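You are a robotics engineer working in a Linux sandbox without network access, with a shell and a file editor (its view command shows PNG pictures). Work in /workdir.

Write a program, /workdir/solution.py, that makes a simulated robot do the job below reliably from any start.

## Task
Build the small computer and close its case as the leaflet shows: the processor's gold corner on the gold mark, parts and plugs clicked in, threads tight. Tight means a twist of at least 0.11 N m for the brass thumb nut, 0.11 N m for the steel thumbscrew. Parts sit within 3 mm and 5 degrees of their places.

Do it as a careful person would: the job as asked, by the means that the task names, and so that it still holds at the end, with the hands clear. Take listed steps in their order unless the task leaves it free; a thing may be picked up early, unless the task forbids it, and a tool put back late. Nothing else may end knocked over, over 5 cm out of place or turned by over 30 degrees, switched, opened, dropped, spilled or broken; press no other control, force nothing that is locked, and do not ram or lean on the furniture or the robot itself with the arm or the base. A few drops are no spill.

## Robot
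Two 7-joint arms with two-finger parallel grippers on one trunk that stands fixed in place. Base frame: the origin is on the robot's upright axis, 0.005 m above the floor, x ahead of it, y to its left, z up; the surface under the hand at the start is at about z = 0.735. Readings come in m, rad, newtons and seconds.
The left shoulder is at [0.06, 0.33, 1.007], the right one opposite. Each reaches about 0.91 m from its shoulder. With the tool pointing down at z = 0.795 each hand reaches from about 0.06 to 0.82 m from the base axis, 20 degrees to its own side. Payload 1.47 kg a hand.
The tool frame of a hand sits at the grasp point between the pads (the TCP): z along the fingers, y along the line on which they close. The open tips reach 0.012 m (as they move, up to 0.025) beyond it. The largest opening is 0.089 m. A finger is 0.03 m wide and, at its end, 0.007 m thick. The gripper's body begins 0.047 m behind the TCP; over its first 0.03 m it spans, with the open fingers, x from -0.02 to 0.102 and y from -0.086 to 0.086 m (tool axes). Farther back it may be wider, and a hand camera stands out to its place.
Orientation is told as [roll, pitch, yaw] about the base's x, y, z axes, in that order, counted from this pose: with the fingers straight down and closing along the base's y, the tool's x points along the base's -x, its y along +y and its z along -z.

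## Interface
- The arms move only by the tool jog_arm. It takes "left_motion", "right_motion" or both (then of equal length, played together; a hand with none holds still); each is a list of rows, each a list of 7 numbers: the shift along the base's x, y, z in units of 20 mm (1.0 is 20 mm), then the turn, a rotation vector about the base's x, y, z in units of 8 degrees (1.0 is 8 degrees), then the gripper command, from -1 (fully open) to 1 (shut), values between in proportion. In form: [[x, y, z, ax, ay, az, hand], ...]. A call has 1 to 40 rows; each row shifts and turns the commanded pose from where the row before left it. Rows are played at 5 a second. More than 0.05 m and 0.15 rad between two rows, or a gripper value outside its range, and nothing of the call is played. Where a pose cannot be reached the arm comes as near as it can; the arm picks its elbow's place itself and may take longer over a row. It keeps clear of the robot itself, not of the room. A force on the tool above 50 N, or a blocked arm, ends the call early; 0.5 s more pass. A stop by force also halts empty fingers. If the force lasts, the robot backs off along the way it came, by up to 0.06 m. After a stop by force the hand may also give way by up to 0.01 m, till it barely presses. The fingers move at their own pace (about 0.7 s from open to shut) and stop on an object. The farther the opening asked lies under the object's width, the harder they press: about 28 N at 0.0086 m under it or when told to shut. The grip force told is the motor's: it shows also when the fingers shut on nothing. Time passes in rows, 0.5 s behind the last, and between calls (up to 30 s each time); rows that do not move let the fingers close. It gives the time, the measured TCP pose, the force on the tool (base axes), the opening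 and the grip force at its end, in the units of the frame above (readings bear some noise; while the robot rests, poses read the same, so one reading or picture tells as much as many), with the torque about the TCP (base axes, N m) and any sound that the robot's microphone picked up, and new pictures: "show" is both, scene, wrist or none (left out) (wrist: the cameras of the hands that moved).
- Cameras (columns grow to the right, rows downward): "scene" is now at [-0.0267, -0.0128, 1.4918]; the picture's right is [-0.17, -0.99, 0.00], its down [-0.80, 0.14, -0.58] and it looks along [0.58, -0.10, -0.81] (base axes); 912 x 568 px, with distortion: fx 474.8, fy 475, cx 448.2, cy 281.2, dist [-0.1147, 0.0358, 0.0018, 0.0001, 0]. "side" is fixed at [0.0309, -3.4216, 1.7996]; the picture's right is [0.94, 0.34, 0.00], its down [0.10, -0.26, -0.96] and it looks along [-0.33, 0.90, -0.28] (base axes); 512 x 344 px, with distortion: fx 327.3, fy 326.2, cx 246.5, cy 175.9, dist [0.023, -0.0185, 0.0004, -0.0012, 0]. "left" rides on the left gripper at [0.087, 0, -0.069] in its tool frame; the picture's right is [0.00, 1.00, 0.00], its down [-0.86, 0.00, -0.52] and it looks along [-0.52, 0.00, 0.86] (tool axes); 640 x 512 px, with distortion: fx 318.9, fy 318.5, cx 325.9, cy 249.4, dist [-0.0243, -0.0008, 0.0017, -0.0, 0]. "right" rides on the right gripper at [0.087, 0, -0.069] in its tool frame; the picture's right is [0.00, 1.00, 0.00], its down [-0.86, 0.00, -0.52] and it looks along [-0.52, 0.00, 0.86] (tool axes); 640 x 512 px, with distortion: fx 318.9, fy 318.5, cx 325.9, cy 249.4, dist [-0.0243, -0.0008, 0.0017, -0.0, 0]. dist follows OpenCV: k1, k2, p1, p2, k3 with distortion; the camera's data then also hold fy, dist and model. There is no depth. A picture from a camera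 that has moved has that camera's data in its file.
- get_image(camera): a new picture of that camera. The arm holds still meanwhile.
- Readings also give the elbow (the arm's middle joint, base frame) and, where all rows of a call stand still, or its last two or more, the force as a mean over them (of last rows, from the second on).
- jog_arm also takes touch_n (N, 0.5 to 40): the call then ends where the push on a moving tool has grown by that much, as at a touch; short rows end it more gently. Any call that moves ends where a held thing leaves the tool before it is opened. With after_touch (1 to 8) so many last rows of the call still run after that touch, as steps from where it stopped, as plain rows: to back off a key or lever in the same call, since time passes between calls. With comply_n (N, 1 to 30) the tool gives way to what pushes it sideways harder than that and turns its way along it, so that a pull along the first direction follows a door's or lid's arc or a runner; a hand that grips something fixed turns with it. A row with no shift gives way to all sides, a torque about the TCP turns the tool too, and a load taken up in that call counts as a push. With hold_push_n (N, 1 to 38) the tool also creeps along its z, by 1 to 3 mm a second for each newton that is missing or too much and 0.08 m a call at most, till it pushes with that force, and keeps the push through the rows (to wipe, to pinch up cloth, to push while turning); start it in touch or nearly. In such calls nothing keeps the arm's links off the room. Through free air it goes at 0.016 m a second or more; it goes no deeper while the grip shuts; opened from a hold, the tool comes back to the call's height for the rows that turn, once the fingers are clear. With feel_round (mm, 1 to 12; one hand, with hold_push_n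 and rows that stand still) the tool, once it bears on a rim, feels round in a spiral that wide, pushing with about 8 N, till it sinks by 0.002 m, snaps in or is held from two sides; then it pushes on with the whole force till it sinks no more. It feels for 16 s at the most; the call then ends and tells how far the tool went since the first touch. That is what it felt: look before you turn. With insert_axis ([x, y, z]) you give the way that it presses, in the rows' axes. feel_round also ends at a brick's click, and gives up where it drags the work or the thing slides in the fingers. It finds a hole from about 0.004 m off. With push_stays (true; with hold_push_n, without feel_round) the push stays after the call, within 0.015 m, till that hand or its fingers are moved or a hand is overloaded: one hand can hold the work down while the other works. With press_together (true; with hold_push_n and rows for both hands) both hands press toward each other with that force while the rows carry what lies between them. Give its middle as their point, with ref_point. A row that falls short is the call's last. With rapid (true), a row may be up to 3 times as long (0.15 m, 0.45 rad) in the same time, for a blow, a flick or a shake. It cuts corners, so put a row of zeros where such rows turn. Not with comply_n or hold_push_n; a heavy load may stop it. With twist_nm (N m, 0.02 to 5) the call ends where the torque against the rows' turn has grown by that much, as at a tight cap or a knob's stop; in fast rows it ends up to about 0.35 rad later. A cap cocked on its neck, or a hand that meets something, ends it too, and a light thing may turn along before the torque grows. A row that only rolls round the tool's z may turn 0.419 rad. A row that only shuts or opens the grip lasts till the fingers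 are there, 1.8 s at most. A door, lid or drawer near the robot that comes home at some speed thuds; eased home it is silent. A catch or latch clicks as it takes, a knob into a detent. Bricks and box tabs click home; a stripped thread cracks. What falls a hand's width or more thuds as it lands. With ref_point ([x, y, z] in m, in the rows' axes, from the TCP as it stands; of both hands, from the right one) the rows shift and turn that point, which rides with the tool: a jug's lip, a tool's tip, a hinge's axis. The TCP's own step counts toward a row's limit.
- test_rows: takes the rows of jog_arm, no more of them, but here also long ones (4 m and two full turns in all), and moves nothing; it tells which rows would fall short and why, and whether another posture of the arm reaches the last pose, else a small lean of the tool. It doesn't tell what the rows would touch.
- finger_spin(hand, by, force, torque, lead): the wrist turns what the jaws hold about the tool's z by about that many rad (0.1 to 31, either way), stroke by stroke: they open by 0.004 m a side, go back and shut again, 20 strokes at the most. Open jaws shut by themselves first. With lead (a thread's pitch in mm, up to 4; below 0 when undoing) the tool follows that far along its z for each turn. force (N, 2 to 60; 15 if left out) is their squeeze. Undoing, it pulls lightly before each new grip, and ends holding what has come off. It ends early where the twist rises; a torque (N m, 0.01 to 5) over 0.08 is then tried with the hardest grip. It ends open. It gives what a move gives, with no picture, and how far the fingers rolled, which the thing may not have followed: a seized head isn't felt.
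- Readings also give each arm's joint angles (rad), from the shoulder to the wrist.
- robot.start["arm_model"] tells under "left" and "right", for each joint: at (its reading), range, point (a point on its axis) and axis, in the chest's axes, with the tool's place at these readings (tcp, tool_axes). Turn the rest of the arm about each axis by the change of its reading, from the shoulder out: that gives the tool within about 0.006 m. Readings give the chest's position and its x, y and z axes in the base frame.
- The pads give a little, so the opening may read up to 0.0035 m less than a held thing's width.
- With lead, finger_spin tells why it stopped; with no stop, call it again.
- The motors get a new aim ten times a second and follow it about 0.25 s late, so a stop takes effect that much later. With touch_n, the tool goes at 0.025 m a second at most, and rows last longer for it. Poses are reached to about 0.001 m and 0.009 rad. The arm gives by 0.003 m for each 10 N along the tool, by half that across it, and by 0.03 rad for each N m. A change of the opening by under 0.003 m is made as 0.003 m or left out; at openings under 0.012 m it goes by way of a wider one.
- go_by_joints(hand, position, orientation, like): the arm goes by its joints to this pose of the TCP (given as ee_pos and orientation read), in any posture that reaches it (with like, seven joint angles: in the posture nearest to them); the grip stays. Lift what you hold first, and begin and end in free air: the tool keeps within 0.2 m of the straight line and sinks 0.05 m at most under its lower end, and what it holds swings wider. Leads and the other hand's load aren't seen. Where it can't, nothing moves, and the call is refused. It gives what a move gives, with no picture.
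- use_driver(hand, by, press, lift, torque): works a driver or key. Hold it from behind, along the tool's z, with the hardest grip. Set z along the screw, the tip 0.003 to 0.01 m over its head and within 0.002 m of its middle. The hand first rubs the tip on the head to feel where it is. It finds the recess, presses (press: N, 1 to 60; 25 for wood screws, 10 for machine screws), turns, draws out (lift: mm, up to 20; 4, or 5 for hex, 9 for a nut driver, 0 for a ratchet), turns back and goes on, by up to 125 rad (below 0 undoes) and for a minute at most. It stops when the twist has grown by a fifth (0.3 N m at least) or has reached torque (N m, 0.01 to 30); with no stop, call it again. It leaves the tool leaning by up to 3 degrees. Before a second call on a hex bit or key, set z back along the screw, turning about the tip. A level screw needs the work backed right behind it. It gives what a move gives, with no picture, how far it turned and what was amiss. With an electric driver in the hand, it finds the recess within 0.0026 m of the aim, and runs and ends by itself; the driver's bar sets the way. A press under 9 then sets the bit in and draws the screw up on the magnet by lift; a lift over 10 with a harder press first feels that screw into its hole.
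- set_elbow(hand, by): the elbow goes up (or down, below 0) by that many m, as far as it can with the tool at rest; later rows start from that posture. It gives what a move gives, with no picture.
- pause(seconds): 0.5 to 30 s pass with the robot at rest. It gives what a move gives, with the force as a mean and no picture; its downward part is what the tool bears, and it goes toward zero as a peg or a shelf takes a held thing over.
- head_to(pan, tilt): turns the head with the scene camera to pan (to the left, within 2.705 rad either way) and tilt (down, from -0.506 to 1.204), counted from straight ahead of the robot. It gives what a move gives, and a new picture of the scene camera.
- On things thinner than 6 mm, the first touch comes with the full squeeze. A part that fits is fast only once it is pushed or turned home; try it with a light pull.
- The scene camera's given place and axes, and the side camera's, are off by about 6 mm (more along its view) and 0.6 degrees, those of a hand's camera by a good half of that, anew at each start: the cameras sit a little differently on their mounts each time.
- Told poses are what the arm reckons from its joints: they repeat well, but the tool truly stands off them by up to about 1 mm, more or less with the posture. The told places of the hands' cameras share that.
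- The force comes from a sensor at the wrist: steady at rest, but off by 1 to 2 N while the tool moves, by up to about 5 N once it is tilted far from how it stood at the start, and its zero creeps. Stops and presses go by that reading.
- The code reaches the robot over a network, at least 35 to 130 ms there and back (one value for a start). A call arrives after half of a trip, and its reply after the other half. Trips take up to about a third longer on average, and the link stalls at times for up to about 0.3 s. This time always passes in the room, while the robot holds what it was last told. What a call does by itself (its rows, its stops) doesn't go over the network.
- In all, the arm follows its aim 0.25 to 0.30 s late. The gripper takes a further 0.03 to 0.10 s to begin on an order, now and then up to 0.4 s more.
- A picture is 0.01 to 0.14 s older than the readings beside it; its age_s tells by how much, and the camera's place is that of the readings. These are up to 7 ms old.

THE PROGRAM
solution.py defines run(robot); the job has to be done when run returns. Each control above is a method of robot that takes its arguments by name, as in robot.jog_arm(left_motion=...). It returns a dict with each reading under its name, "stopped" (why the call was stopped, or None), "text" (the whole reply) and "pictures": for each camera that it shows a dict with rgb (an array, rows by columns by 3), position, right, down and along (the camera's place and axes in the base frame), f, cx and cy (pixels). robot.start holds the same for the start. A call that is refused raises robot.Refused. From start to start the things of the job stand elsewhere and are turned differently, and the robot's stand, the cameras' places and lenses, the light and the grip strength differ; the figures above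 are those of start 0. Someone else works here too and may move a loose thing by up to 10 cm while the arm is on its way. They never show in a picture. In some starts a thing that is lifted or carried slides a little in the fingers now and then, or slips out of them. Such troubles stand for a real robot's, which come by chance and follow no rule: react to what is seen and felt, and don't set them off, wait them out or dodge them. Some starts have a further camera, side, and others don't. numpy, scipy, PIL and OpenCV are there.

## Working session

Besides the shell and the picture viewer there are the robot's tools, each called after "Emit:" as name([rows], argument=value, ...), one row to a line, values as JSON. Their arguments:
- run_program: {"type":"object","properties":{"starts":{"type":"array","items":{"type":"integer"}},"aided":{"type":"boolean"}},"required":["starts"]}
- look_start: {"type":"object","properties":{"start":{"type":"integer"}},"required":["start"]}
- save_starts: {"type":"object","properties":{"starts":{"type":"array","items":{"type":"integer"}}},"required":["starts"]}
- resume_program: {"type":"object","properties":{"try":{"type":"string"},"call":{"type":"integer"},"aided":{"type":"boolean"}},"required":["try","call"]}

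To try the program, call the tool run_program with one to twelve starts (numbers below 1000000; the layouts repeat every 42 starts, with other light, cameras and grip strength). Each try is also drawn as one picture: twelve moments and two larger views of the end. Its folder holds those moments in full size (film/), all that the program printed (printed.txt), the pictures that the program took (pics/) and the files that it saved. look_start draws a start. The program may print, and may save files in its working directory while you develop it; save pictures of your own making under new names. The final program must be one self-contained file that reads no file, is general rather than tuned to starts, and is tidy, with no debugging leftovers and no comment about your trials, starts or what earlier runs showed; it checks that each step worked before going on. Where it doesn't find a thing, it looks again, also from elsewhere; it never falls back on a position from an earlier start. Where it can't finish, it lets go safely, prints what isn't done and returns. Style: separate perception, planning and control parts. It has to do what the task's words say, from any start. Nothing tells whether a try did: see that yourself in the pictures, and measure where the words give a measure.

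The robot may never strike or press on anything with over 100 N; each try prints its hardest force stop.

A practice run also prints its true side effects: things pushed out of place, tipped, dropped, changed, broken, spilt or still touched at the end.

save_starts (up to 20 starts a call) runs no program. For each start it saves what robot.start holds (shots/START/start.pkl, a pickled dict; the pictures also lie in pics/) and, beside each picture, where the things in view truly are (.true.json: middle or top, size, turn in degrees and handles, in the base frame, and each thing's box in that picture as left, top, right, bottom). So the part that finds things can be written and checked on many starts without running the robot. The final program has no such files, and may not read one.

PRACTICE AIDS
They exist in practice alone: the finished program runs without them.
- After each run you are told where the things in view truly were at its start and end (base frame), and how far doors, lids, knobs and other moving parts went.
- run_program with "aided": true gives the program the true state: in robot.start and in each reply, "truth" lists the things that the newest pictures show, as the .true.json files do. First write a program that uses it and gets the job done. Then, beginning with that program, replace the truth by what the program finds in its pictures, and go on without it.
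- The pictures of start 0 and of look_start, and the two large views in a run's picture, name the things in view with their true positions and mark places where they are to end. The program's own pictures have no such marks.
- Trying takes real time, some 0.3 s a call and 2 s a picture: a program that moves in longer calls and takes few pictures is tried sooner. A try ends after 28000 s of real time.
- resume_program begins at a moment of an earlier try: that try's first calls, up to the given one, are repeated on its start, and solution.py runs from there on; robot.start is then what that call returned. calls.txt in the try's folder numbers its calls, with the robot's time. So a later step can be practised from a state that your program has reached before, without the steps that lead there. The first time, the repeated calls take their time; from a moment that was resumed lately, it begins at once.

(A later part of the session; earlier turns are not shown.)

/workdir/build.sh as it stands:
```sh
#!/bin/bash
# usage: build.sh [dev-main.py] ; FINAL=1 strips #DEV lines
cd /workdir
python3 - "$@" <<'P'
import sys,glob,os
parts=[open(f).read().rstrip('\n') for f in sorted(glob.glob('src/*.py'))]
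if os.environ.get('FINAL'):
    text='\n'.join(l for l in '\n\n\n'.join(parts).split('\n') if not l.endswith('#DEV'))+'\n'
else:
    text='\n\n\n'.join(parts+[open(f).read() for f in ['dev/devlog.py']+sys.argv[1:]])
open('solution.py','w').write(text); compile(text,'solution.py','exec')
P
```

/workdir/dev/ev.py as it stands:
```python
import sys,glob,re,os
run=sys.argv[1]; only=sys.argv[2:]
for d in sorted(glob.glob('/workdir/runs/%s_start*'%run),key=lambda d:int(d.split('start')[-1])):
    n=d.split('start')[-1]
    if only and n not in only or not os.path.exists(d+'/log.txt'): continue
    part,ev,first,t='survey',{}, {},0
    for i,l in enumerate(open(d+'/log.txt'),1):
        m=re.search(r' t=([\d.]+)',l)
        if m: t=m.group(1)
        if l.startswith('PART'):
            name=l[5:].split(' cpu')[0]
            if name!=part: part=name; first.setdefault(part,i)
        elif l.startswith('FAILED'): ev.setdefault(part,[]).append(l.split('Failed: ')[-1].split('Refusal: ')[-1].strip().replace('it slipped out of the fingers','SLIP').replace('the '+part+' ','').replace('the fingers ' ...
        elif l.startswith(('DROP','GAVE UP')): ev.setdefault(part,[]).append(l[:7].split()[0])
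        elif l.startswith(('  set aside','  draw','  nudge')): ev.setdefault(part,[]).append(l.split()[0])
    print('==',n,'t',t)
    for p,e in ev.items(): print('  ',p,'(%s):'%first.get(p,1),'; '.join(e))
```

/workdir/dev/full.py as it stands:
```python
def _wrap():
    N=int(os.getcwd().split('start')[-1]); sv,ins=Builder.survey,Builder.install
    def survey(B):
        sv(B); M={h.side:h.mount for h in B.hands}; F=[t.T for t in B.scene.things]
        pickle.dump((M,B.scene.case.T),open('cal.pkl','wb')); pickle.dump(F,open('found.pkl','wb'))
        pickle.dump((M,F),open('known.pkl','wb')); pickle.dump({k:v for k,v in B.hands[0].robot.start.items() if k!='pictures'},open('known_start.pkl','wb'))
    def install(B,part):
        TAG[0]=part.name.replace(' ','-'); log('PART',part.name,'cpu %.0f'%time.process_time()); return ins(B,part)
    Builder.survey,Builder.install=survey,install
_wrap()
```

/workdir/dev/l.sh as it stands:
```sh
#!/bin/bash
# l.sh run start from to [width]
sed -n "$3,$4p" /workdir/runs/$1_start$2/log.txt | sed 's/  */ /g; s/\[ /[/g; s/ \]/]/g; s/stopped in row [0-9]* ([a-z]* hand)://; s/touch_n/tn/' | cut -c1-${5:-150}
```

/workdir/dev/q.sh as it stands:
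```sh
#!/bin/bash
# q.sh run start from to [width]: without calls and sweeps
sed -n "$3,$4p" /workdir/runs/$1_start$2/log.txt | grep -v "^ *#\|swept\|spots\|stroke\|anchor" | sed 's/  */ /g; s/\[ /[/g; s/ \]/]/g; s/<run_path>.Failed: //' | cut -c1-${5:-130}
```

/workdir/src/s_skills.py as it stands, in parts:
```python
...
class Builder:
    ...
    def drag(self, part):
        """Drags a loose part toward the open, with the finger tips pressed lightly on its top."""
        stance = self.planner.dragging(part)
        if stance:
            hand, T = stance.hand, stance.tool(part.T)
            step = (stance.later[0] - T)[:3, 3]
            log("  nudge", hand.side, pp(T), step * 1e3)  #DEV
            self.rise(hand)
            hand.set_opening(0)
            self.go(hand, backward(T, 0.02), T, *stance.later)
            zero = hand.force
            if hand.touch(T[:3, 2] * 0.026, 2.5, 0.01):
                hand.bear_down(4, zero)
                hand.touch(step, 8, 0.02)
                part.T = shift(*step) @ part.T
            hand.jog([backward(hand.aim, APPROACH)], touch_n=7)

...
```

```bash
cd /workdir; dev/q.sh 026 84 20 165 130 | grep -v "orient" ; dev/l.sh 026 84 52 63; cat dev/views.py
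```

```text
DROP processor [414.5 76. 901.7 179.9 -0. -13.6]
FAILED it slipped out of the fingers
 trace [([412, 65], 0.43)]
search tray (0.57 s0.52 c0.80 p0.00 n1120 [385. -41. 743.])
 at home processor s0.25 c0.83 p0.38 n591 [3.5 -3.66 -2.36 -0.67 0.12 -0.61]
search processor (1.03 s0.62 c0.90 p0.56 n590 [419. 66. 752.]) (0.20 s0.43 c0.02 p0.61 n328 [418. 66. 751.])
search processor (1.05 s0.63 c0.90 p0.56 n609 [419. 66. 752.]) (0.20 s0.43 c0.02 p0.58 n321 [418. 65. 755.]) (0.18 s0.40 c0.02 p0.
 settle processor 0.61 0.63 [0. 0.01 -0. 0. 0. -0.01] [0. -0.08 0.21 -1.03 0.19 -0.02]
 pick right 2 cost 0.20 width 38.0 open 55.9 [418.6 65.7 775.9 -180. -0.2 46.7]
 follow processor near 0.55 far 0.56 c 0.82 n 270 moved [0.33 -0.7 1.87 1.31 -0.43 -0.61]
FAILED the fingers missed it
 trace [([382, 95], 0.47), ([727, 320], 0.26)]
search processor (0.62 s0.40 c0.80 p0.58 n405 [392. 95. 738.]) (0.14 s0.33 c0.02 p0.54 n291 [392. 96. 740.])
search processor (0.77 s0.48 c0.80 p0.64 n625 [390. 96. 746.]) (0.76 s0.49 c0.82 p0.55 n630 [390. 96. 746.]) (0.73 s0.48 c0.83 p0.
 settle processor 0.48 0.49 [-0.06 -0.02 -0.04 -0.1 -0. 0.19] [-0.06 0.01 -0.42 0.37 -2.11 0.07]
 pick right 1 cost 1.12 width 38.0 open 55.9 [381.3 102.3 766.9 -179.3 -28.3 -36.3]
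 follow processor near 0.67 far 0.67 c 0.79 n 270 moved [0.46 -0.77 1.11 -0.61 -0.08 0.06]
FAILED the fingers missed it
 trace [([412, 113], 0.47), ([772, 161], 0.29), ([469, 344], 0.29)]
search processor (0.57 s0.36 c0.84 p0.58 n462 [409. 108. 741.]) (0.11 s0.24 c0.05 p0.52 n327 [410. 110. 740.])
search processor (0.79 s0.51 c0.88 p0.45 n618 [407. 108. 746.]) (0.77 s0.50 c0.89 p0.44 n637 [407. 108. 746.]) (0.15 s0.32 c0.04 p
 settle processor 0.51 0.51 [0.01 0.04 -0.02 -0. -0.01 -0.01] [0. 0.05 0. -0.24 0.05 -0.02]
 pick left 4 cost 5.35 width 38.0 open 55.9 [399.2 114.2 770.7 -179.2 49.1 143.4]
 follow processor near 0.73 far 0.78 c 0.48 n 219 moved [-0.69 1.29 0.82 1.24 0.84 0.8]
 seat cost 0.04 open 55.9 [562.9 -8. 785.4 -180. 19.9 166.3]
 watch 
 follow processor near 0.55 far 0.57 c 0.80 n 453 moved [-0.03 0.33 0.9 0.95 0.09 0.86]
 over seat [-0.2 -0.02 10.03 -0.75 0.06 -1.12]
 down? [0.07 0.39 3.14 -0.05 0.12 -0.23]
 wiggled 0.6 [-1.29 0.2 1.04 0.06 0.06 0.15] [0.05 -0.05 -0.06]
 FELT processor [-1.29 0.2 1.04 0.06 0.06 0.15]
 follow processor near 0.70 far 0.70 c 0.77 n 414 moved [-0.37 -0.09 0.05 0.19 -0.53 0.59]
 RESULT processor [-0.32 -0.16 0.05 0.31 -0.47 0.59]
PART heat sink cpu 25
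 #45 t=75.6 R go_ p [419.3 64.9 831.4] err [0.8 -0.7 0.5] F [0.4 -0.1 -0.1] w 56.0 q [0.73 0.38 0.12 1.96 -0.06 0.8 0.06]
 follow processor near 0.55 far 0.56 c 0.82 n 270 moved [0.33 -0.7 1.87 1.31 -0.43 -0.61]
 orient processor [4.8 0. 0. 0.83] [11.75 0. 0. 0.83]
 #47 t=77.3 R jog p [418.5 64.1 813.5] err [0.1 0.5 0.8] F [0.7 -0.3 -0.1] w 56.0 
 #48 t=79.9 R jog {'tn': 6} p [419. 64.8 777.4] err [0.3 0.3 -0.4] F [-0.1 -0.1 -0.1] w 56.0 
 #49 t=81.0 R jog p [419.4 64.8 779.9] err [0.7 0.3 2.1] F [0.6 -0.1 3.1] w 0.0 
 #50 t=82.4 R jog p [418. 64.4 777.8] err [-0.7 -0.1 0.] F [0.1 -0.2 0.4] w 56.4 
 #51 t=83.5 R jog {'tn': 6} p [418.7 64.4 776.6] err [-0.1 -0.2 0.8] F [0.6 -0.2 2.4] w 56.4 
 #52 t=84.6 R jog p [418.1 67.1 779.9] err [-0.7 2.5 4.1] F [-1.2 0.8 7.5] w 0.0 
 #53 t=86.7 R jog p [418.2 66.4 779.7] err [-0.6 1.8 3.9] F [0.1 -0.2 -0.2] w 56.0 
 #54 t=89.7 R jog {'tn': 7} p [417.5 63.5 830.6] err [-0.7 0.4 -0.1] F [0.5 -0.1 -0.2] w 56.0 
FAILED <run_path>.Failed: the fingers missed it
# views.py run n1 n2 ... [cols=] [w=]: saved views, upright
exec(open('/workdir/dev/lab.py').read())
o=dict(cols=3,w=420); o.update({a.split('=')[0]:int(a.split('=')[1]) for a in sys.argv if '=' in a}); ims=[]
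for a in sys.argv[1:]:
    if 'start' in a: run=a
    elif '=' not in a:
        for f in sorted(glob.glob(f'runs/{run}/v_{int(a):03d}_*' if a.isdigit() else f'runs/{run}/v_*{a}*')):
            v=load_view(f); im=upright(v,cv2.resize(gam(v.rgb[:,:,::-1]),None,fx=o['w']/640,fy=o['w']/640,interpolation=cv2.INTER_AREA)); cv2.putText(im,v.name[:9],(3,14),0,.5,(0,255,255)); ims.append(im)
mont(ims,o['cols'],1)
```

```bash
cd /workdir; sed -i 's/hand.touch(step, 8, 0.02)/hand.touch(step, 12, 0.02)/' src/s_skills.py; ./build.sh dev/full.py && tar czf backups/src_2230.tgz src dev && echo ok; cat dev/keep.sh; df -h /workdir | tail -1; du -sh runs
```

```text
ok
#!/bin/bash
# copies the surveys of a run into known/
for d in /workdir/runs/$1_start*; do n=${d##*start}; [ -f $d/known.pkl ] && cp $d/known.pkl /workdir/known/$n.pkl && cp $d/known_start.pkl /workdir/known/${n}_start.pkl; done
/dev/vda        252G   11G   71G  13% /
8.5G	runs
```

Emit:
run_program(starts=[88,89,90,91,92,93,94,95,96,97,98,99])

```text
start 88: the program ran to its end; ended at 3066 s after 1640 calls; force stops 0; side effects: none; picture: runs/027_start88/film.png
truly, at the start (base frame, m): black case hood middle [0.637, -0.426, 0.822], turned 81.0 degrees; square processor middle [0.363, 0.107, 0.765], turned -74.0 degrees; low fan cooler middle [0.443, 0.553, 0.766], turned -34.0 degrees; blue memory module middle [0.598, 0.405, 0.768], turned -74.0 degrees; blue memory module middle [0.608, 0.369, 0.768], turned -74.0 degrees; green network card middle [0.623, 0.322, 0.789], turned -74.0 degrees; red sound card middle [0.636, 0.278, 0.789], turned -74.0 degrees; solid-state disk middle [0.457, 0.418, 0.801], turned -46.0 degrees; solid-state disk middle [0.428, 0.39, 0.801], turned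 -46.0 degrees; solid-state disk middle [0.399, 0.362, 0.801], turned -46.0 degrees; clock cell middle [0.379, 0.052, 0.76], turned -74.0 degrees; brass thumb nut middle [0.405, -0.135, 0.754], turned 9.0 degrees; brass thumb nut middle [0.46, -0.185, 0.753], turned 108.0 degrees; orange heat sink middle [0.405, 0.24, 0.756], turned -22.0 degrees; white case fan middle [0.739, 0.071, 0.759], turned 99.0 degrees; black power plug middle [0.66, -0.105, 0.798], turned 104.0 degrees
truly, at the end (base frame, m): black case hood middle [0.545, 0.014, 0.828], turned -77.0 degrees; low fan cooler middle [0.528, 0.064, 0.793], turned 103.0 degrees; blue memory module middle [0.545, -0.01, 0.78], turned -77.0 degrees; green network card middle [0.57, 0.166, 0.8], turned -78.0 degrees; red sound card middle [0.579, 0.127, 0.8], turned -77.0 degrees; solid-state disk middle [0.481, -0.129, 0.808], turned 103.0 degrees; solid-state disk middle [0.51, -0.122, 0.808], turned -77.0 degrees; solid-state disk middle [0.54, -0.115, 0.808], turned 103.0 degrees; white case fan middle [0.634, 0.062, 0.826], turned -77.0 degrees; steel thumbscrew middle [0.661, -0.038, 0.873], turned 20.0 degrees; disk holder middle [0.427, 0.39, 0.761], turned -46.0 degrees; card holder middle [0.617, 0.338, 0.76], turned -74.0 degrees
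The computer is built and its case is closed.

start 89: the program ran to its end; ended at 3418 s after 1644 calls; force stops 0; side effects: none; picture: runs/027_start89/film.png
truly, at the start (base frame, m): black case hood middle [0.728, -0.437, 0.812], turned -164.0 degrees; square processor middle [0.476, 0.129, 0.755], turned -97.0 degrees; low fan cooler middle [0.496, 0.256, 0.756], turned 128.0 degrees; blue memory module middle [0.706, 0.443, 0.758], turned -93.0 degrees; blue memory module middle [0.704, 0.405, 0.758], turned -93.0 degrees; green network card middle [0.702, 0.356, 0.779], turned -93.0 degrees; red sound card middle [0.7, 0.31, 0.779], turned -93.0 degrees; solid-state disk middle [0.558, 0.389, 0.791], turned -101.0 degrees; solid-state disk middle [0.519, 0.396, 0.791], turned -101.0 degrees; solid-state disk middle [0.479, 0.403, 0.791], turned -101.0 degrees; clock cell middle [0.469, 0.073, 0.75], turned -97.0 degrees; brass thumb nut middle [0.397, -0.069, 0.744], turned 3.0 degrees; brass thumb nut middle [0.416, -0.215, 0.744], turned -4.0 degrees; orange heat sink middle [0.691, 0.186, 0.746], turned 109.0 degrees; white case fan middle [0.625, 0.245, 0.766], turned -99.0 degrees; black power plug middle [0.658, -0.191, 0.788], turned 82.0 degrees
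truly, at the end (base frame, m): black case hood middle [0.597, -0.039, 0.818], turned -99.0 degrees; low fan cooler middle [0.6, 0.014, 0.783], turned -98.0 degrees; red sound card middle [0.671, 0.053, 0.791], turned -98.0 degrees; steel thumbscrew middle [0.495, -0.296, 0.745], turned 77.0 degrees; disk holder middle [0.518, 0.396, 0.751], turned -100.0 degrees
Gave up, as the fingers have no room to take the left thumbscrew.
Not done: left thumbscrew, right thumbscrew.

start 90: the program ran to its end; ended at 2603 s after 1392 calls; force stops 0; side effects: none; picture: runs/027_start90/film.png
truly, at the start (base frame, m): black case hood middle [0.479, -0.437, 0.815], turned 151.0 degrees; square processor middle [0.367, 0.122, 0.757], turned -98.0 degrees; low fan cooler middle [0.396, 0.243, 0.759], turned 35.0 degrees; blue memory module middle [0.679, 0.404, 0.761], turned -99.0 degrees; blue memory module middle [0.673, 0.366, 0.761], turned -99.0 degrees; green network card middle [0.667, 0.318, 0.782], turned -99.0 degrees; red sound card middle [0.66, 0.272, 0.782], turned -99.0 degrees; solid-state disk middle [0.529, 0.408, 0.794], turned -82.0 degrees; solid-state disk middle [0.489, 0.402, 0.794], turned -82.0 degrees; solid-state disk middle [0.45, 0.396, 0.794], turned -82.0 degrees; clock cell middle [0.359, 0.065, 0.752], turned -98.0 degrees; brass thumb nut middle [0.258, -0.316, 0.746], turned 155.0 degrees; brass thumb nut middle [0.318, 0.071, 0.747], turned -88.0 degrees; orange heat sink middle [0.619, 0.191, 0.749], turned -111.0 degrees; white case fan middle [0.725, 0.167, 0.751], turned -87.0 degrees; black power plug middle [0.539, -0.193, 0.79], turned 79.0 degrees
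truly, at the end (base frame, m): black case hood middle [0.514, -0.04, 0.821], turned -101.0 degrees; low fan cooler middle [0.519, 0.012, 0.786], turned -101.0 degrees; blue memory module middle [0.504, -0.062, 0.772], turned -101.0 degrees; blue memory module middle [0.509, -0.038, 0.772], turned -101.0 degrees; green network card middle [0.6, 0.088, 0.793], turned -101.0 degrees; red sound card middle [0.592, 0.049, 0.793], turned -101.0 degrees; solid-state disk middle [0.397, -0.143, 0.801], turned -101.0 degrees; solid-state disk middle [0.426, -0.149, 0.801], turned 79.0 degrees; solid-state disk middle [0.456, -0.155, 0.801], turned 79.0 degrees; orange heat sink middle [0.478, 0.099, 0.766], turned -102.0 degrees; white case fan middle [0.615, -0.033, 0.819], turned -101.0 degrees; black power plug middle [0.523, -0.095, 0.772], turned 79.0 degrees; steel thumbscrew middle [0.629, 0.017, 0.865], turned -69.0 degrees; steel thumbscrew middle [0.598, -0.136, 0.865], turned -173.0 degrees; disk holder middle [0.489, 0.402, 0.754], turned -82.0 degrees
The computer is built and its case is closed.

start 91: the program ran to its end; ended at 3190 s after 1735 calls; force stops 0; side effects: none; picture: runs/027_start91/film.png
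truly, at the start (base frame, m): black case hood middle [0.507, -0.434, 0.823], turned -84.0 degrees; square processor middle [0.356, 0.095, 0.765], turned -81.0 degrees; low fan cooler middle [0.403, 0.239, 0.767], turned -103.0 degrees; blue memory module middle [0.574, 0.436, 0.769], turned -82.0 degrees; blue memory module middle [0.579, 0.398, 0.769], turned -82.0 degrees; green network card middle [0.588, 0.35, 0.79], turned -82.0 degrees; red sound card middle [0.594, 0.305, 0.79], turned -82.0 degrees; solid-state disk middle [0.45, 0.386, 0.802], turned -115.0 degrees; solid-state disk middle [0.414, 0.403, 0.802], turned -115.0 degrees; solid-state disk middle [0.377, 0.42, 0.802], turned -115.0 degrees; clock cell middle [0.366, 0.038, 0.76], turned -81.0 degrees; brass thumb nut middle [0.394, -0.229, 0.754], turned 83.0 degrees; brass thumb nut middle [0.306, 0.159, 0.754], turned -78.0 degrees; orange heat sink middle [0.545, 0.235, 0.757], turned -110.0 degrees; white case fan middle [0.274, 0.305, 0.759], turned 80.0 degrees; black power plug middle [0.617, -0.157, 0.798], turned 98.0 degrees
truly, at the end (base frame, m): black case hood middle [0.541, -0.021, 0.829], turned -83.0 degrees; low fan cooler middle [0.53, 0.031, 0.794], turned 98.0 degrees; green network card middle [0.582, 0.129, 0.801], turned -82.0 degrees; red sound card middle [0.587, 0.089, 0.801], turned -82.0 degrees; steel thumbscrew middle [0.632, 0.071, 0.873], turned -107.0 degrees; steel thumbscrew middle [0.653, -0.084, 0.873], turned 173.0 degrees; disk holder middle [0.413, 0.403, 0.762], turned -115.0 degrees; card holder middle [0.583, 0.368, 0.76], turned -82.0 degrees
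The computer is built and its case is closed.

start 92: the program ran to its end; ended at 3632 s after 1921 calls; force stops 0; side effects: none; picture: runs/027_start92/film.png
truly, at the start (base frame, m): black case hood middle [0.606, -0.389, 0.816], turned 175.0 degrees; square processor middle [0.489, 0.135, 0.759], turned -104.0 degrees; low fan cooler middle [0.611, 0.315, 0.76], turned -106.0 degrees; blue memory module middle [0.814, 0.431, 0.762], turned -100.0 degrees; blue memory module middle [0.807, 0.393, 0.762], turned -100.0 degrees; green network card middle [0.801, 0.345, 0.783], turned -100.0 degrees; red sound card middle [0.793, 0.299, 0.783], turned -100.0 degrees; solid-state disk middle [0.653, 0.469, 0.795], turned -80.0 degrees; solid-state disk middle [0.614, 0.462, 0.795], turned -80.0 degrees; solid-state disk middle [0.574, 0.455, 0.795], turned -80.0 degrees; clock cell middle [0.475, 0.08, 0.754], turned -104.0 degrees; brass thumb nut middle [0.514, 0.366, 0.747], turned -54.0 degrees; brass thumb nut middle [0.48, -0.034, 0.747], turned -8.0 degrees; orange heat sink middle [0.51, 0.281, 0.75], turned -34.0 degrees; white case fan middle [0.578, 0.241, 0.753], turned -8.0 degrees; black power plug middle [0.658, -0.164, 0.792], turned 76.0 degrees
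truly, at the end (base frame, m): black case hood middle [0.639, -0.009, 0.822], turned -104.0 degrees; low fan cooler middle [0.647, 0.042, 0.787], turned -104.0 degrees; green network card middle [0.732, 0.114, 0.794], turned -103.0 degrees; red sound card middle [0.722, 0.075, 0.794], turned -103.0 degrees; solid-state disk middle [0.518, -0.108, 0.802], turned 76.0 degrees; solid-state disk middle [0.547, -0.115, 0.802], turned -104.0 degrees; solid-state disk middle [0.577, -0.122, 0.802], turned -104.0 degrees; orange heat sink middle [0.61, 0.13, 0.767], turned -103.0 degrees; white case fan middle [0.741, -0.008, 0.82], turned -104.0 degrees; steel thumbscrew middle [0.757, 0.042, 0.867], turned -175.0 degrees; steel thumbscrew middle [0.72, -0.109, 0.867], turned -34.0 degrees
The computer is built and its case is closed.

start 93: the program ran to its end; ended at 2587 s after 1398 calls; force stops 0; side effects: none; picture: runs/027_start93/film.png
truly, at the start (base frame, m): black case hood middle [0.65, -0.421, 0.806], turned 40.0 degrees; square processor middle [0.334, 0.025, 0.749], turned -80.0 degrees; low fan cooler middle [0.409, 0.228, 0.75], turned -178.0 degrees; blue memory module middle [0.51, 0.438, 0.752], turned -75.0 degrees; blue memory module middle [0.52, 0.402, 0.752], turned -75.0 degrees; green network card middle [0.534, 0.355, 0.773], turned -75.0 degrees; red sound card middle [0.545, 0.31, 0.773], turned -75.0 degrees; solid-state disk middle [0.342, 0.342, 0.785], turned -94.0 degrees; solid-state disk middle [0.302, 0.345, 0.785], turned -94.0 degrees; solid-state disk middle [0.262, 0.348, 0.785], turned -94.0 degrees; clock cell middle [0.344, -0.031, 0.744], turned -80.0 degrees; brass thumb nut middle [0.291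, 0.239, 0.737], turned 114.0 degrees; brass thumb nut middle [0.33, -0.162, 0.739], turned -36.0 degrees; orange heat sink middle [0.496, 0.153, 0.74], turned 18.0 degrees; white case fan middle [0.331, 0.154, 0.743], turned -73.0 degrees; black power plug middle [0.612, -0.192, 0.782], turned 100.0 degrees
truly, at the end (base frame, m): black case hood middle [0.532, -0.058, 0.812], turned -80.0 degrees; low fan cooler middle [0.517, -0.009, 0.777], turned 100.0 degrees; red sound card middle [0.572, 0.053, 0.784], turned -80.0 degrees; clock cell middle [0.431, 0.0, 0.756], turned -79.0 degrees; orange heat sink middle [0.447, 0.056, 0.757], turned -79.0 degrees; white case fan middle [0.623, -0.015, 0.81], turned -80.0 degrees; steel thumbscrew middle [0.646, -0.117, 0.857], turned -60.0 degrees; steel thumbscrew middle [0.618, 0.037, 0.857], turned -45.0 degrees; disk holder middle [0.302, 0.345, 0.745], turned -94.0 degrees; card holder middle [0.528, 0.37, 0.744], turned -75.0 degrees
The computer is built and its case is closed.

start 94: the program ran to its end; ended at 2732 s after 1449 calls; force stops 0; side effects: none; picture: runs/027_start94/film.png
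truly, at the start (base frame, m): black case hood middle [0.651, -0.392, 0.824], turned 180.0 degrees; square processor middle [0.358, 0.055, 0.766], turned -78.0 degrees; low fan cooler middle [0.322, 0.228, 0.768], turned 114.0 degrees; blue memory module middle [0.532, 0.454, 0.77], turned -59.0 degrees; blue memory module middle [0.551, 0.421, 0.77], turned -59.0 degrees; green network card middle [0.578, 0.38, 0.791], turned -59.0 degrees; red sound card middle [0.602, 0.341, 0.791], turned -59.0 degrees; solid-state disk middle [0.367, 0.359, 0.803], turned -87.0 degrees; solid-state disk middle [0.327, 0.357, 0.803], turned -87.0 degrees; solid-state disk middle [0.287, 0.355, 0.803], turned -87.0 degrees; clock cell middle [0.37, -0.001, 0.762], turned -78.0 degrees; brass thumb nut middle [0.412, -0.013, 0.755], turned -167.0 degrees; brass thumb nut middle [0.452, -0.184, 0.755], turned -17.0 degrees; orange heat sink middle [0.421, 0.17, 0.758], turned -146.0 degrees; white case fan middle [0.602, 0.22, 0.76], turned 113.0 degrees; black power plug middle [0.641, -0.154, 0.799], turned 102.0 degrees
truly, at the end (base frame, m): black case hood middle [0.558, -0.021, 0.83], turned -78.0 degrees; low fan cooler middle [0.543, 0.028, 0.795], turned 102.0 degrees; green network card middle [0.586, 0.13, 0.802], turned -78.0 degrees; red sound card middle [0.595, 0.091, 0.802], turned -77.0 degrees; steel thumbscrew middle [0.673, -0.077, 0.874], turned -178.0 degrees; steel thumbscrew middle [0.641, 0.076, 0.874], turned 20.0 degrees; disk holder middle [0.327, 0.358, 0.763], turned -88.0 degrees; card holder middle [0.568, 0.394, 0.761], turned -59.0 degrees
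The computer is built and its case is closed.

start 95: the program ran to its end; ended at 2728 s after 1512 calls; force stops 0; side effects: none; picture: runs/027_start95/film.png
truly, at the start (base frame, m): black case hood middle [0.567, -0.422, 0.814], turned -122.0 degrees; square processor middle [0.41, 0.166, 0.757], turned -95.0 degrees; low fan cooler middle [0.495, 0.335, 0.758], turned -78.0 degrees; blue memory module middle [0.676, 0.476, 0.76], turned -89.0 degrees; blue memory module middle [0.676, 0.438, 0.76], turned -89.0 degrees; green network card middle [0.679, 0.389, 0.781], turned -89.0 degrees; red sound card middle [0.679, 0.343, 0.781], turned -89.0 degrees; solid-state disk middle [0.539, 0.476, 0.793], turned -92.0 degrees; solid-state disk middle [0.499, 0.477, 0.793], turned -92.0 degrees; solid-state disk middle [0.459, 0.479, 0.793], turned -92.0 degrees; clock cell middle [0.405, 0.109, 0.752], turned -95.0 degrees; brass thumb nut middle [0.331, -0.1, 0.745], turned -8.0 degrees; brass thumb nut middle [0.374, -0.152, 0.745], turned -89.0 degrees; orange heat sink middle [0.475, 0.249, 0.748], turned -87.0 degrees; white case fan middle [0.659, 0.241, 0.751], turned -124.0 degrees; black power plug middle [0.594, -0.151, 0.79], turned 82.0 degrees
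truly, at the end (base frame, m): black case hood middle [0.56, 0.002, 0.82], turned -98.0 degrees; low fan cooler middle [0.562, 0.053, 0.785], turned 82.0 degrees; green network card middle [0.637, 0.134, 0.792], turned -98.0 degrees; red sound card middle [0.632, 0.095, 0.792], turned -98.0 degrees; white case fan middle [0.66, 0.014, 0.818], turned -98.0 degrees; steel thumbscrew middle [0.671, 0.065, 0.865], turned -112.0 degrees; steel thumbscrew middle [0.65, -0.089, 0.865], turned 164.0 degrees; disk holder middle [0.498, 0.477, 0.753], turned -93.0 degrees
The computer is built and its case is closed.

start 96: the program ran to its end; ended at 2786 s after 1541 calls; force stops 0; side effects: none; picture: runs/027_start96/film.png
truly, at the start (base frame, m): black case hood middle [0.492, -0.406, 0.81], turned -5.0 degrees; square processor middle [0.395, 0.131, 0.752], turned -99.0 degrees; low fan cooler middle [0.428, 0.25, 0.754], turned 68.0 degrees; blue memory module middle [0.674, 0.451, 0.756], turned -81.0 degrees; blue memory module middle [0.68, 0.414, 0.756], turned -81.0 degrees; green network card middle [0.689, 0.366, 0.777], turned -81.0 degrees; red sound card middle [0.696, 0.32, 0.777], turned -81.0 degrees; solid-state disk middle [0.504, 0.435, 0.789], turned -97.0 degrees; solid-state disk middle [0.464, 0.44, 0.789], turned -97.0 degrees; solid-state disk middle [0.425, 0.446, 0.789], turned -97.0 degrees; clock cell middle [0.386, 0.075, 0.748], turned -99.0 degrees; brass thumb nut middle [0.494, -0.241, 0.741], turned 97.0 degrees; brass thumb nut middle [0.338, -0.199, 0.741], turned 55.0 degrees; orange heat sink middle [0.561, 0.241, 0.744], turned -124.0 degrees; white case fan middle [0.658, 0.224, 0.746], turned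 106.0 degrees; black power plug middle [0.583, -0.167, 0.785], turned 81.0 degrees
truly, at the end (base frame, m): black case hood middle [0.553, -0.014, 0.816], turned -99.0 degrees; low fan cooler middle [0.556, 0.037, 0.781], turned -99.0 degrees; green network card middle [0.634, 0.117, 0.788], turned -99.0 degrees; red sound card middle [0.628, 0.077, 0.788], turned -98.0 degrees; solid-state disk middle [0.439, -0.122, 0.796], turned -99.0 degrees; solid-state disk middle [0.469, -0.127, 0.796], turned 80.0 degrees; solid-state disk middle [0.498, -0.132, 0.796], turned 80.0 degrees; steel thumbscrew middle [0.665, 0.047, 0.86], turned 168.0 degrees; steel thumbscrew middle [0.64, -0.107, 0.86], turned -93.0 degrees; disk holder middle [0.464, 0.441, 0.749], turned -97.0 degrees
The computer is built and its case is closed.

start 97: the program ran to its end; ended at 2627 s after 1393 calls; force stops 0; side effects: none; picture: runs/027_start97/film.png
truly, at the start (base frame, m): black case hood middle [0.553, -0.321, 0.823], turned -79.0 degrees; square processor middle [0.332, 0.189, 0.766], turned -79.0 degrees; low fan cooler middle [0.319, 0.298, 0.767], turned -40.0 degrees; blue memory module middle [0.509, 0.559, 0.769], turned -77.0 degrees; blue memory module middle [0.517, 0.522, 0.769], turned -77.0 degrees; green network card middle [0.53, 0.474, 0.79], turned -77.0 degrees; red sound card middle [0.541, 0.43, 0.79], turned -77.0 degrees; solid-state disk middle [0.381, 0.469, 0.802], turned -87.0 degrees; solid-state disk middle [0.342, 0.467, 0.802], turned -87.0 degrees; solid-state disk middle [0.302, 0.465, 0.802], turned -87.0 degrees; clock cell middle [0.343, 0.133, 0.761], turned -79.0 degrees; brass thumb nut middle [0.357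, -0.19, 0.755], turned 167.0 degrees; brass thumb nut middle [0.38, -0.116, 0.755], turned -92.0 degrees; orange heat sink middle [0.662, 0.301, 0.757], turned 140.0 degrees; white case fan middle [0.451, 0.302, 0.76], turned -2.0 degrees; black power plug middle [0.61, -0.069, 0.799], turned 102.0 degrees
truly, at the end (base frame, m): black case hood middle [0.525, 0.062, 0.829], turned -77.0 degrees; low fan cooler middle [0.509, 0.111, 0.794], turned -77.0 degrees; green network card middle [0.552, 0.213, 0.802], turned -77.0 degrees; red sound card middle [0.561, 0.174, 0.802], turned -77.0 degrees; steel thumbscrew middle [0.641, 0.008, 0.874], turned 135.0 degrees; steel thumbscrew middle [0.607, 0.16, 0.874], turned 129.0 degrees; disk holder middle [0.341, 0.467, 0.762], turned -87.0 degrees; card holder middle [0.526, 0.487, 0.761], turned -77.0 degrees
The computer is built and its case is closed.

start 98: the program ran to its end; ended at 2679 s after 1438 calls; force stops 0; side effects: none; picture: runs/027_start98/film.png
truly, at the start (base frame, m): black case hood middle [0.536, -0.454, 0.821], turned 163.0 degrees; square processor middle [0.451, 0.088, 0.763], turned -104.0 degrees; low fan cooler middle [0.524, 0.24, 0.765], turned -99.0 degrees; blue memory module middle [0.812, 0.373, 0.767], turned -95.0 degrees; blue memory module middle [0.809, 0.335, 0.767], turned -95.0 degrees; green network card middle [0.807, 0.286, 0.788], turned -95.0 degrees; red sound card middle [0.803, 0.24, 0.788], turned -95.0 degrees; solid-state disk middle [0.646, 0.341, 0.8], turned -91.0 degrees; solid-state disk middle [0.606, 0.342, 0.8], turned -91.0 degrees; solid-state disk middle [0.566, 0.342, 0.8], turned -91.0 degrees; clock cell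 middle [0.437, 0.033, 0.759], turned -104.0 degrees; brass thumb nut middle [0.6, 0.207, 0.752], turned 135.0 degrees; brass thumb nut middle [0.351, -0.279, 0.752], turned 152.0 degrees; orange heat sink middle [0.548, 0.467, 0.755], turned 26.0 degrees; white case fan middle [0.687, 0.149, 0.757], turned -35.0 degrees; black power plug middle [0.613, -0.225, 0.797], turned 76.0 degrees
truly, at the end (base frame, m): black case hood middle [0.596, -0.07, 0.827], turned -104.0 degrees; low fan cooler middle [0.603, -0.019, 0.792], turned -104.0 degrees; green network card middle [0.687, 0.053, 0.799], turned -104.0 degrees; red sound card middle [0.677, 0.014, 0.799], turned -104.0 degrees; white case fan middle [0.696, -0.069, 0.825], turned -104.0 degrees; steel thumbscrew middle [0.713, -0.02, 0.872], turned -101.0 degrees; steel thumbscrew middle [0.675, -0.171, 0.872], turned 11.0 degrees; disk holder middle [0.606, 0.342, 0.76], turned -91.0 degrees
The computer is built and its case is closed.

start 99: the program ran to its end; ended at 2552 s after 1405 calls; force stops 0; side effects: none; picture: runs/027_start99/film.png
truly, at the start (base frame, m): black case hood middle [0.613, -0.439, 0.813], turned -22.0 degrees; square processor middle [0.378, 0.053, 0.755], turned -80.0 degrees; low fan cooler middle [0.417, 0.287, 0.757], turned -82.0 degrees; blue memory module middle [0.563, 0.403, 0.759], turned -79.0 degrees; blue memory module middle [0.57, 0.366, 0.759], turned -79.0 degrees; green network card middle [0.58, 0.318, 0.78], turned -80.0 degrees; red sound card middle [0.589, 0.273, 0.78], turned -80.0 degrees; solid-state disk middle [0.387, 0.422, 0.792], turned -63.0 degrees; solid-state disk middle [0.352, 0.404, 0.792], turned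 -63.0 degrees; solid-state disk middle [0.316, 0.386, 0.792], turned -63.0 degrees; clock cell middle [0.387, -0.003, 0.75], turned -80.0 degrees; brass thumb nut middle [0.456, -0.114, 0.744], turned 1.0 degrees; brass thumb nut middle [0.647, 0.205, 0.744], turned -141.0 degrees; orange heat sink middle [0.432, 0.186, 0.747], turned -5.0 degrees; white case fan middle [0.485, 0.47, 0.749], turned -7.0 degrees; black power plug middle [0.653, -0.167, 0.788], turned 100.0 degrees
truly, at the end (base frame, m): black case hood middle [0.573, -0.031, 0.819], turned -80.0 degrees; low fan cooler middle [0.56, 0.019, 0.784], turned -80.0 degrees; blue memory module middle [0.573, -0.056, 0.77], turned -80.0 degrees; green network card middle [0.608, 0.119, 0.791], turned -80.0 degrees; red sound card middle [0.615, 0.079, 0.791], turned -81.0 degrees; white case fan middle [0.666, 0.011, 0.817], turned -80.0 degrees; steel thumbscrew middle [0.661, 0.063, 0.863], turned 93.0 degrees; steel thumbscrew middle [0.687, -0.091, 0.863], turned 26.0 degrees; disk holder middle [0.351, 0.404, 0.752], turned -63.0 degrees; card holder middle [0.576, 0.333, 0.75], turned -79.0 degrees
The computer is built and its case is closed.
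```

```bash
cd /workdir && dev/keep.sh 027; python3 dev/ev.py 027 2>&1 | cut -c1-200 | head -150
```

```text
== 88 t 3066.2
   case fan (966): draw
   power plug (1171): met something@1198; did not click in@1296; did not click in@1372; did not click in@1442; did not click in@1511
== 89 t 3418.4
   front thumb nut (359): SLIP@378
   hood (1326): draw; missed it@1366; have no room to take the left thum@1381; have no room to take the left thum@1392; have no room to take the left thum@1405; have no room to take the left thum@1418
   left thumbscrew (1625): missed it@1786; have no room to take the left thum@1847; have no room to take the left thum@1860; have no room to take the left thum@1914; have no room to take the left thum
== 90 t 2603.4
== 91 t 3190.1
   processor (94): set; missed it@164; missed it@204; missed it@243; missed it@275; missed it@307; nudge; have no room to take the processor@337
   cooler (404): SLIP@422
   clock cell (851): SLIP@871
   sound card (1124): SLIP@1145
   left thumbscrew (1748): did not take its thread@1812
== 92 t 3631.5
   processor (92): set; SLIP@172; missed it@221; SLIP@252; set; is held otherwise than it seemed@371; set; SLIP@436; missed it@505; missed it@526; missed it@547; set; missed it@615; set; missed it@679
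   sound card (1380): did not click in@1447
   hood (1940): did not go into its seat@1981
== 93 t 2587.2
   hood (1307): set
== 94 t 2732.4
   clock cell (540): did not go into its seat@583
   power plug (1095): the left arm has no free way@1115
   hood (1352): have no room to take the left thum@1360
   right thumbscrew (1627): did not take its thread@1684
== 95 t 2727.9
   processor (100): missed it@124; met something@156; missed it@189
   hood (1468): set
== 96 t 2786.4
   processor (96): SLIP@115
   right memory module (777): SLIP@798
   case fan (1013): SLIP@1045; met something@1069
   hood (1492): set
== 97 t 2626.6
   cooler (143): is not fast in its seat@177
== 98 t 2679.0
   processor (103): set
   hood (1397): set
== 99 t 2551.8
   hood (1324): have no room to take the left thum@1332
```

```bash
cd /workdir && wc -l src/*.py && ls runs | tail -15 && df -h /workdir | tail -1
```

```text
   118 src/a_geometry.py
   153 src/b_solids.py
    34 src/c0_gripper.py
   115 src/c1_shapes.py
   161 src/c2_parts.py
   214 src/d_vision.py
   177 src/e_detect.py
    86 src/ee_trace.py
   298 src/f_scene.py
    90 src/k_kinematics.py
   138 src/m_paths.py
   346 src/n_grasps.py
   167 src/r_hand.py
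   638 src/s_skills.py
    28 src/t_job.py
  2763 total
026_start85
026_start86
026_start87
027_start88
027_start89
027_start90
027_start91
027_start92
027_start93
027_start94
027_start95
027_start96
027_start97
027_start98
027_start99
/dev/vda        252G   15G   67G  18% /
```

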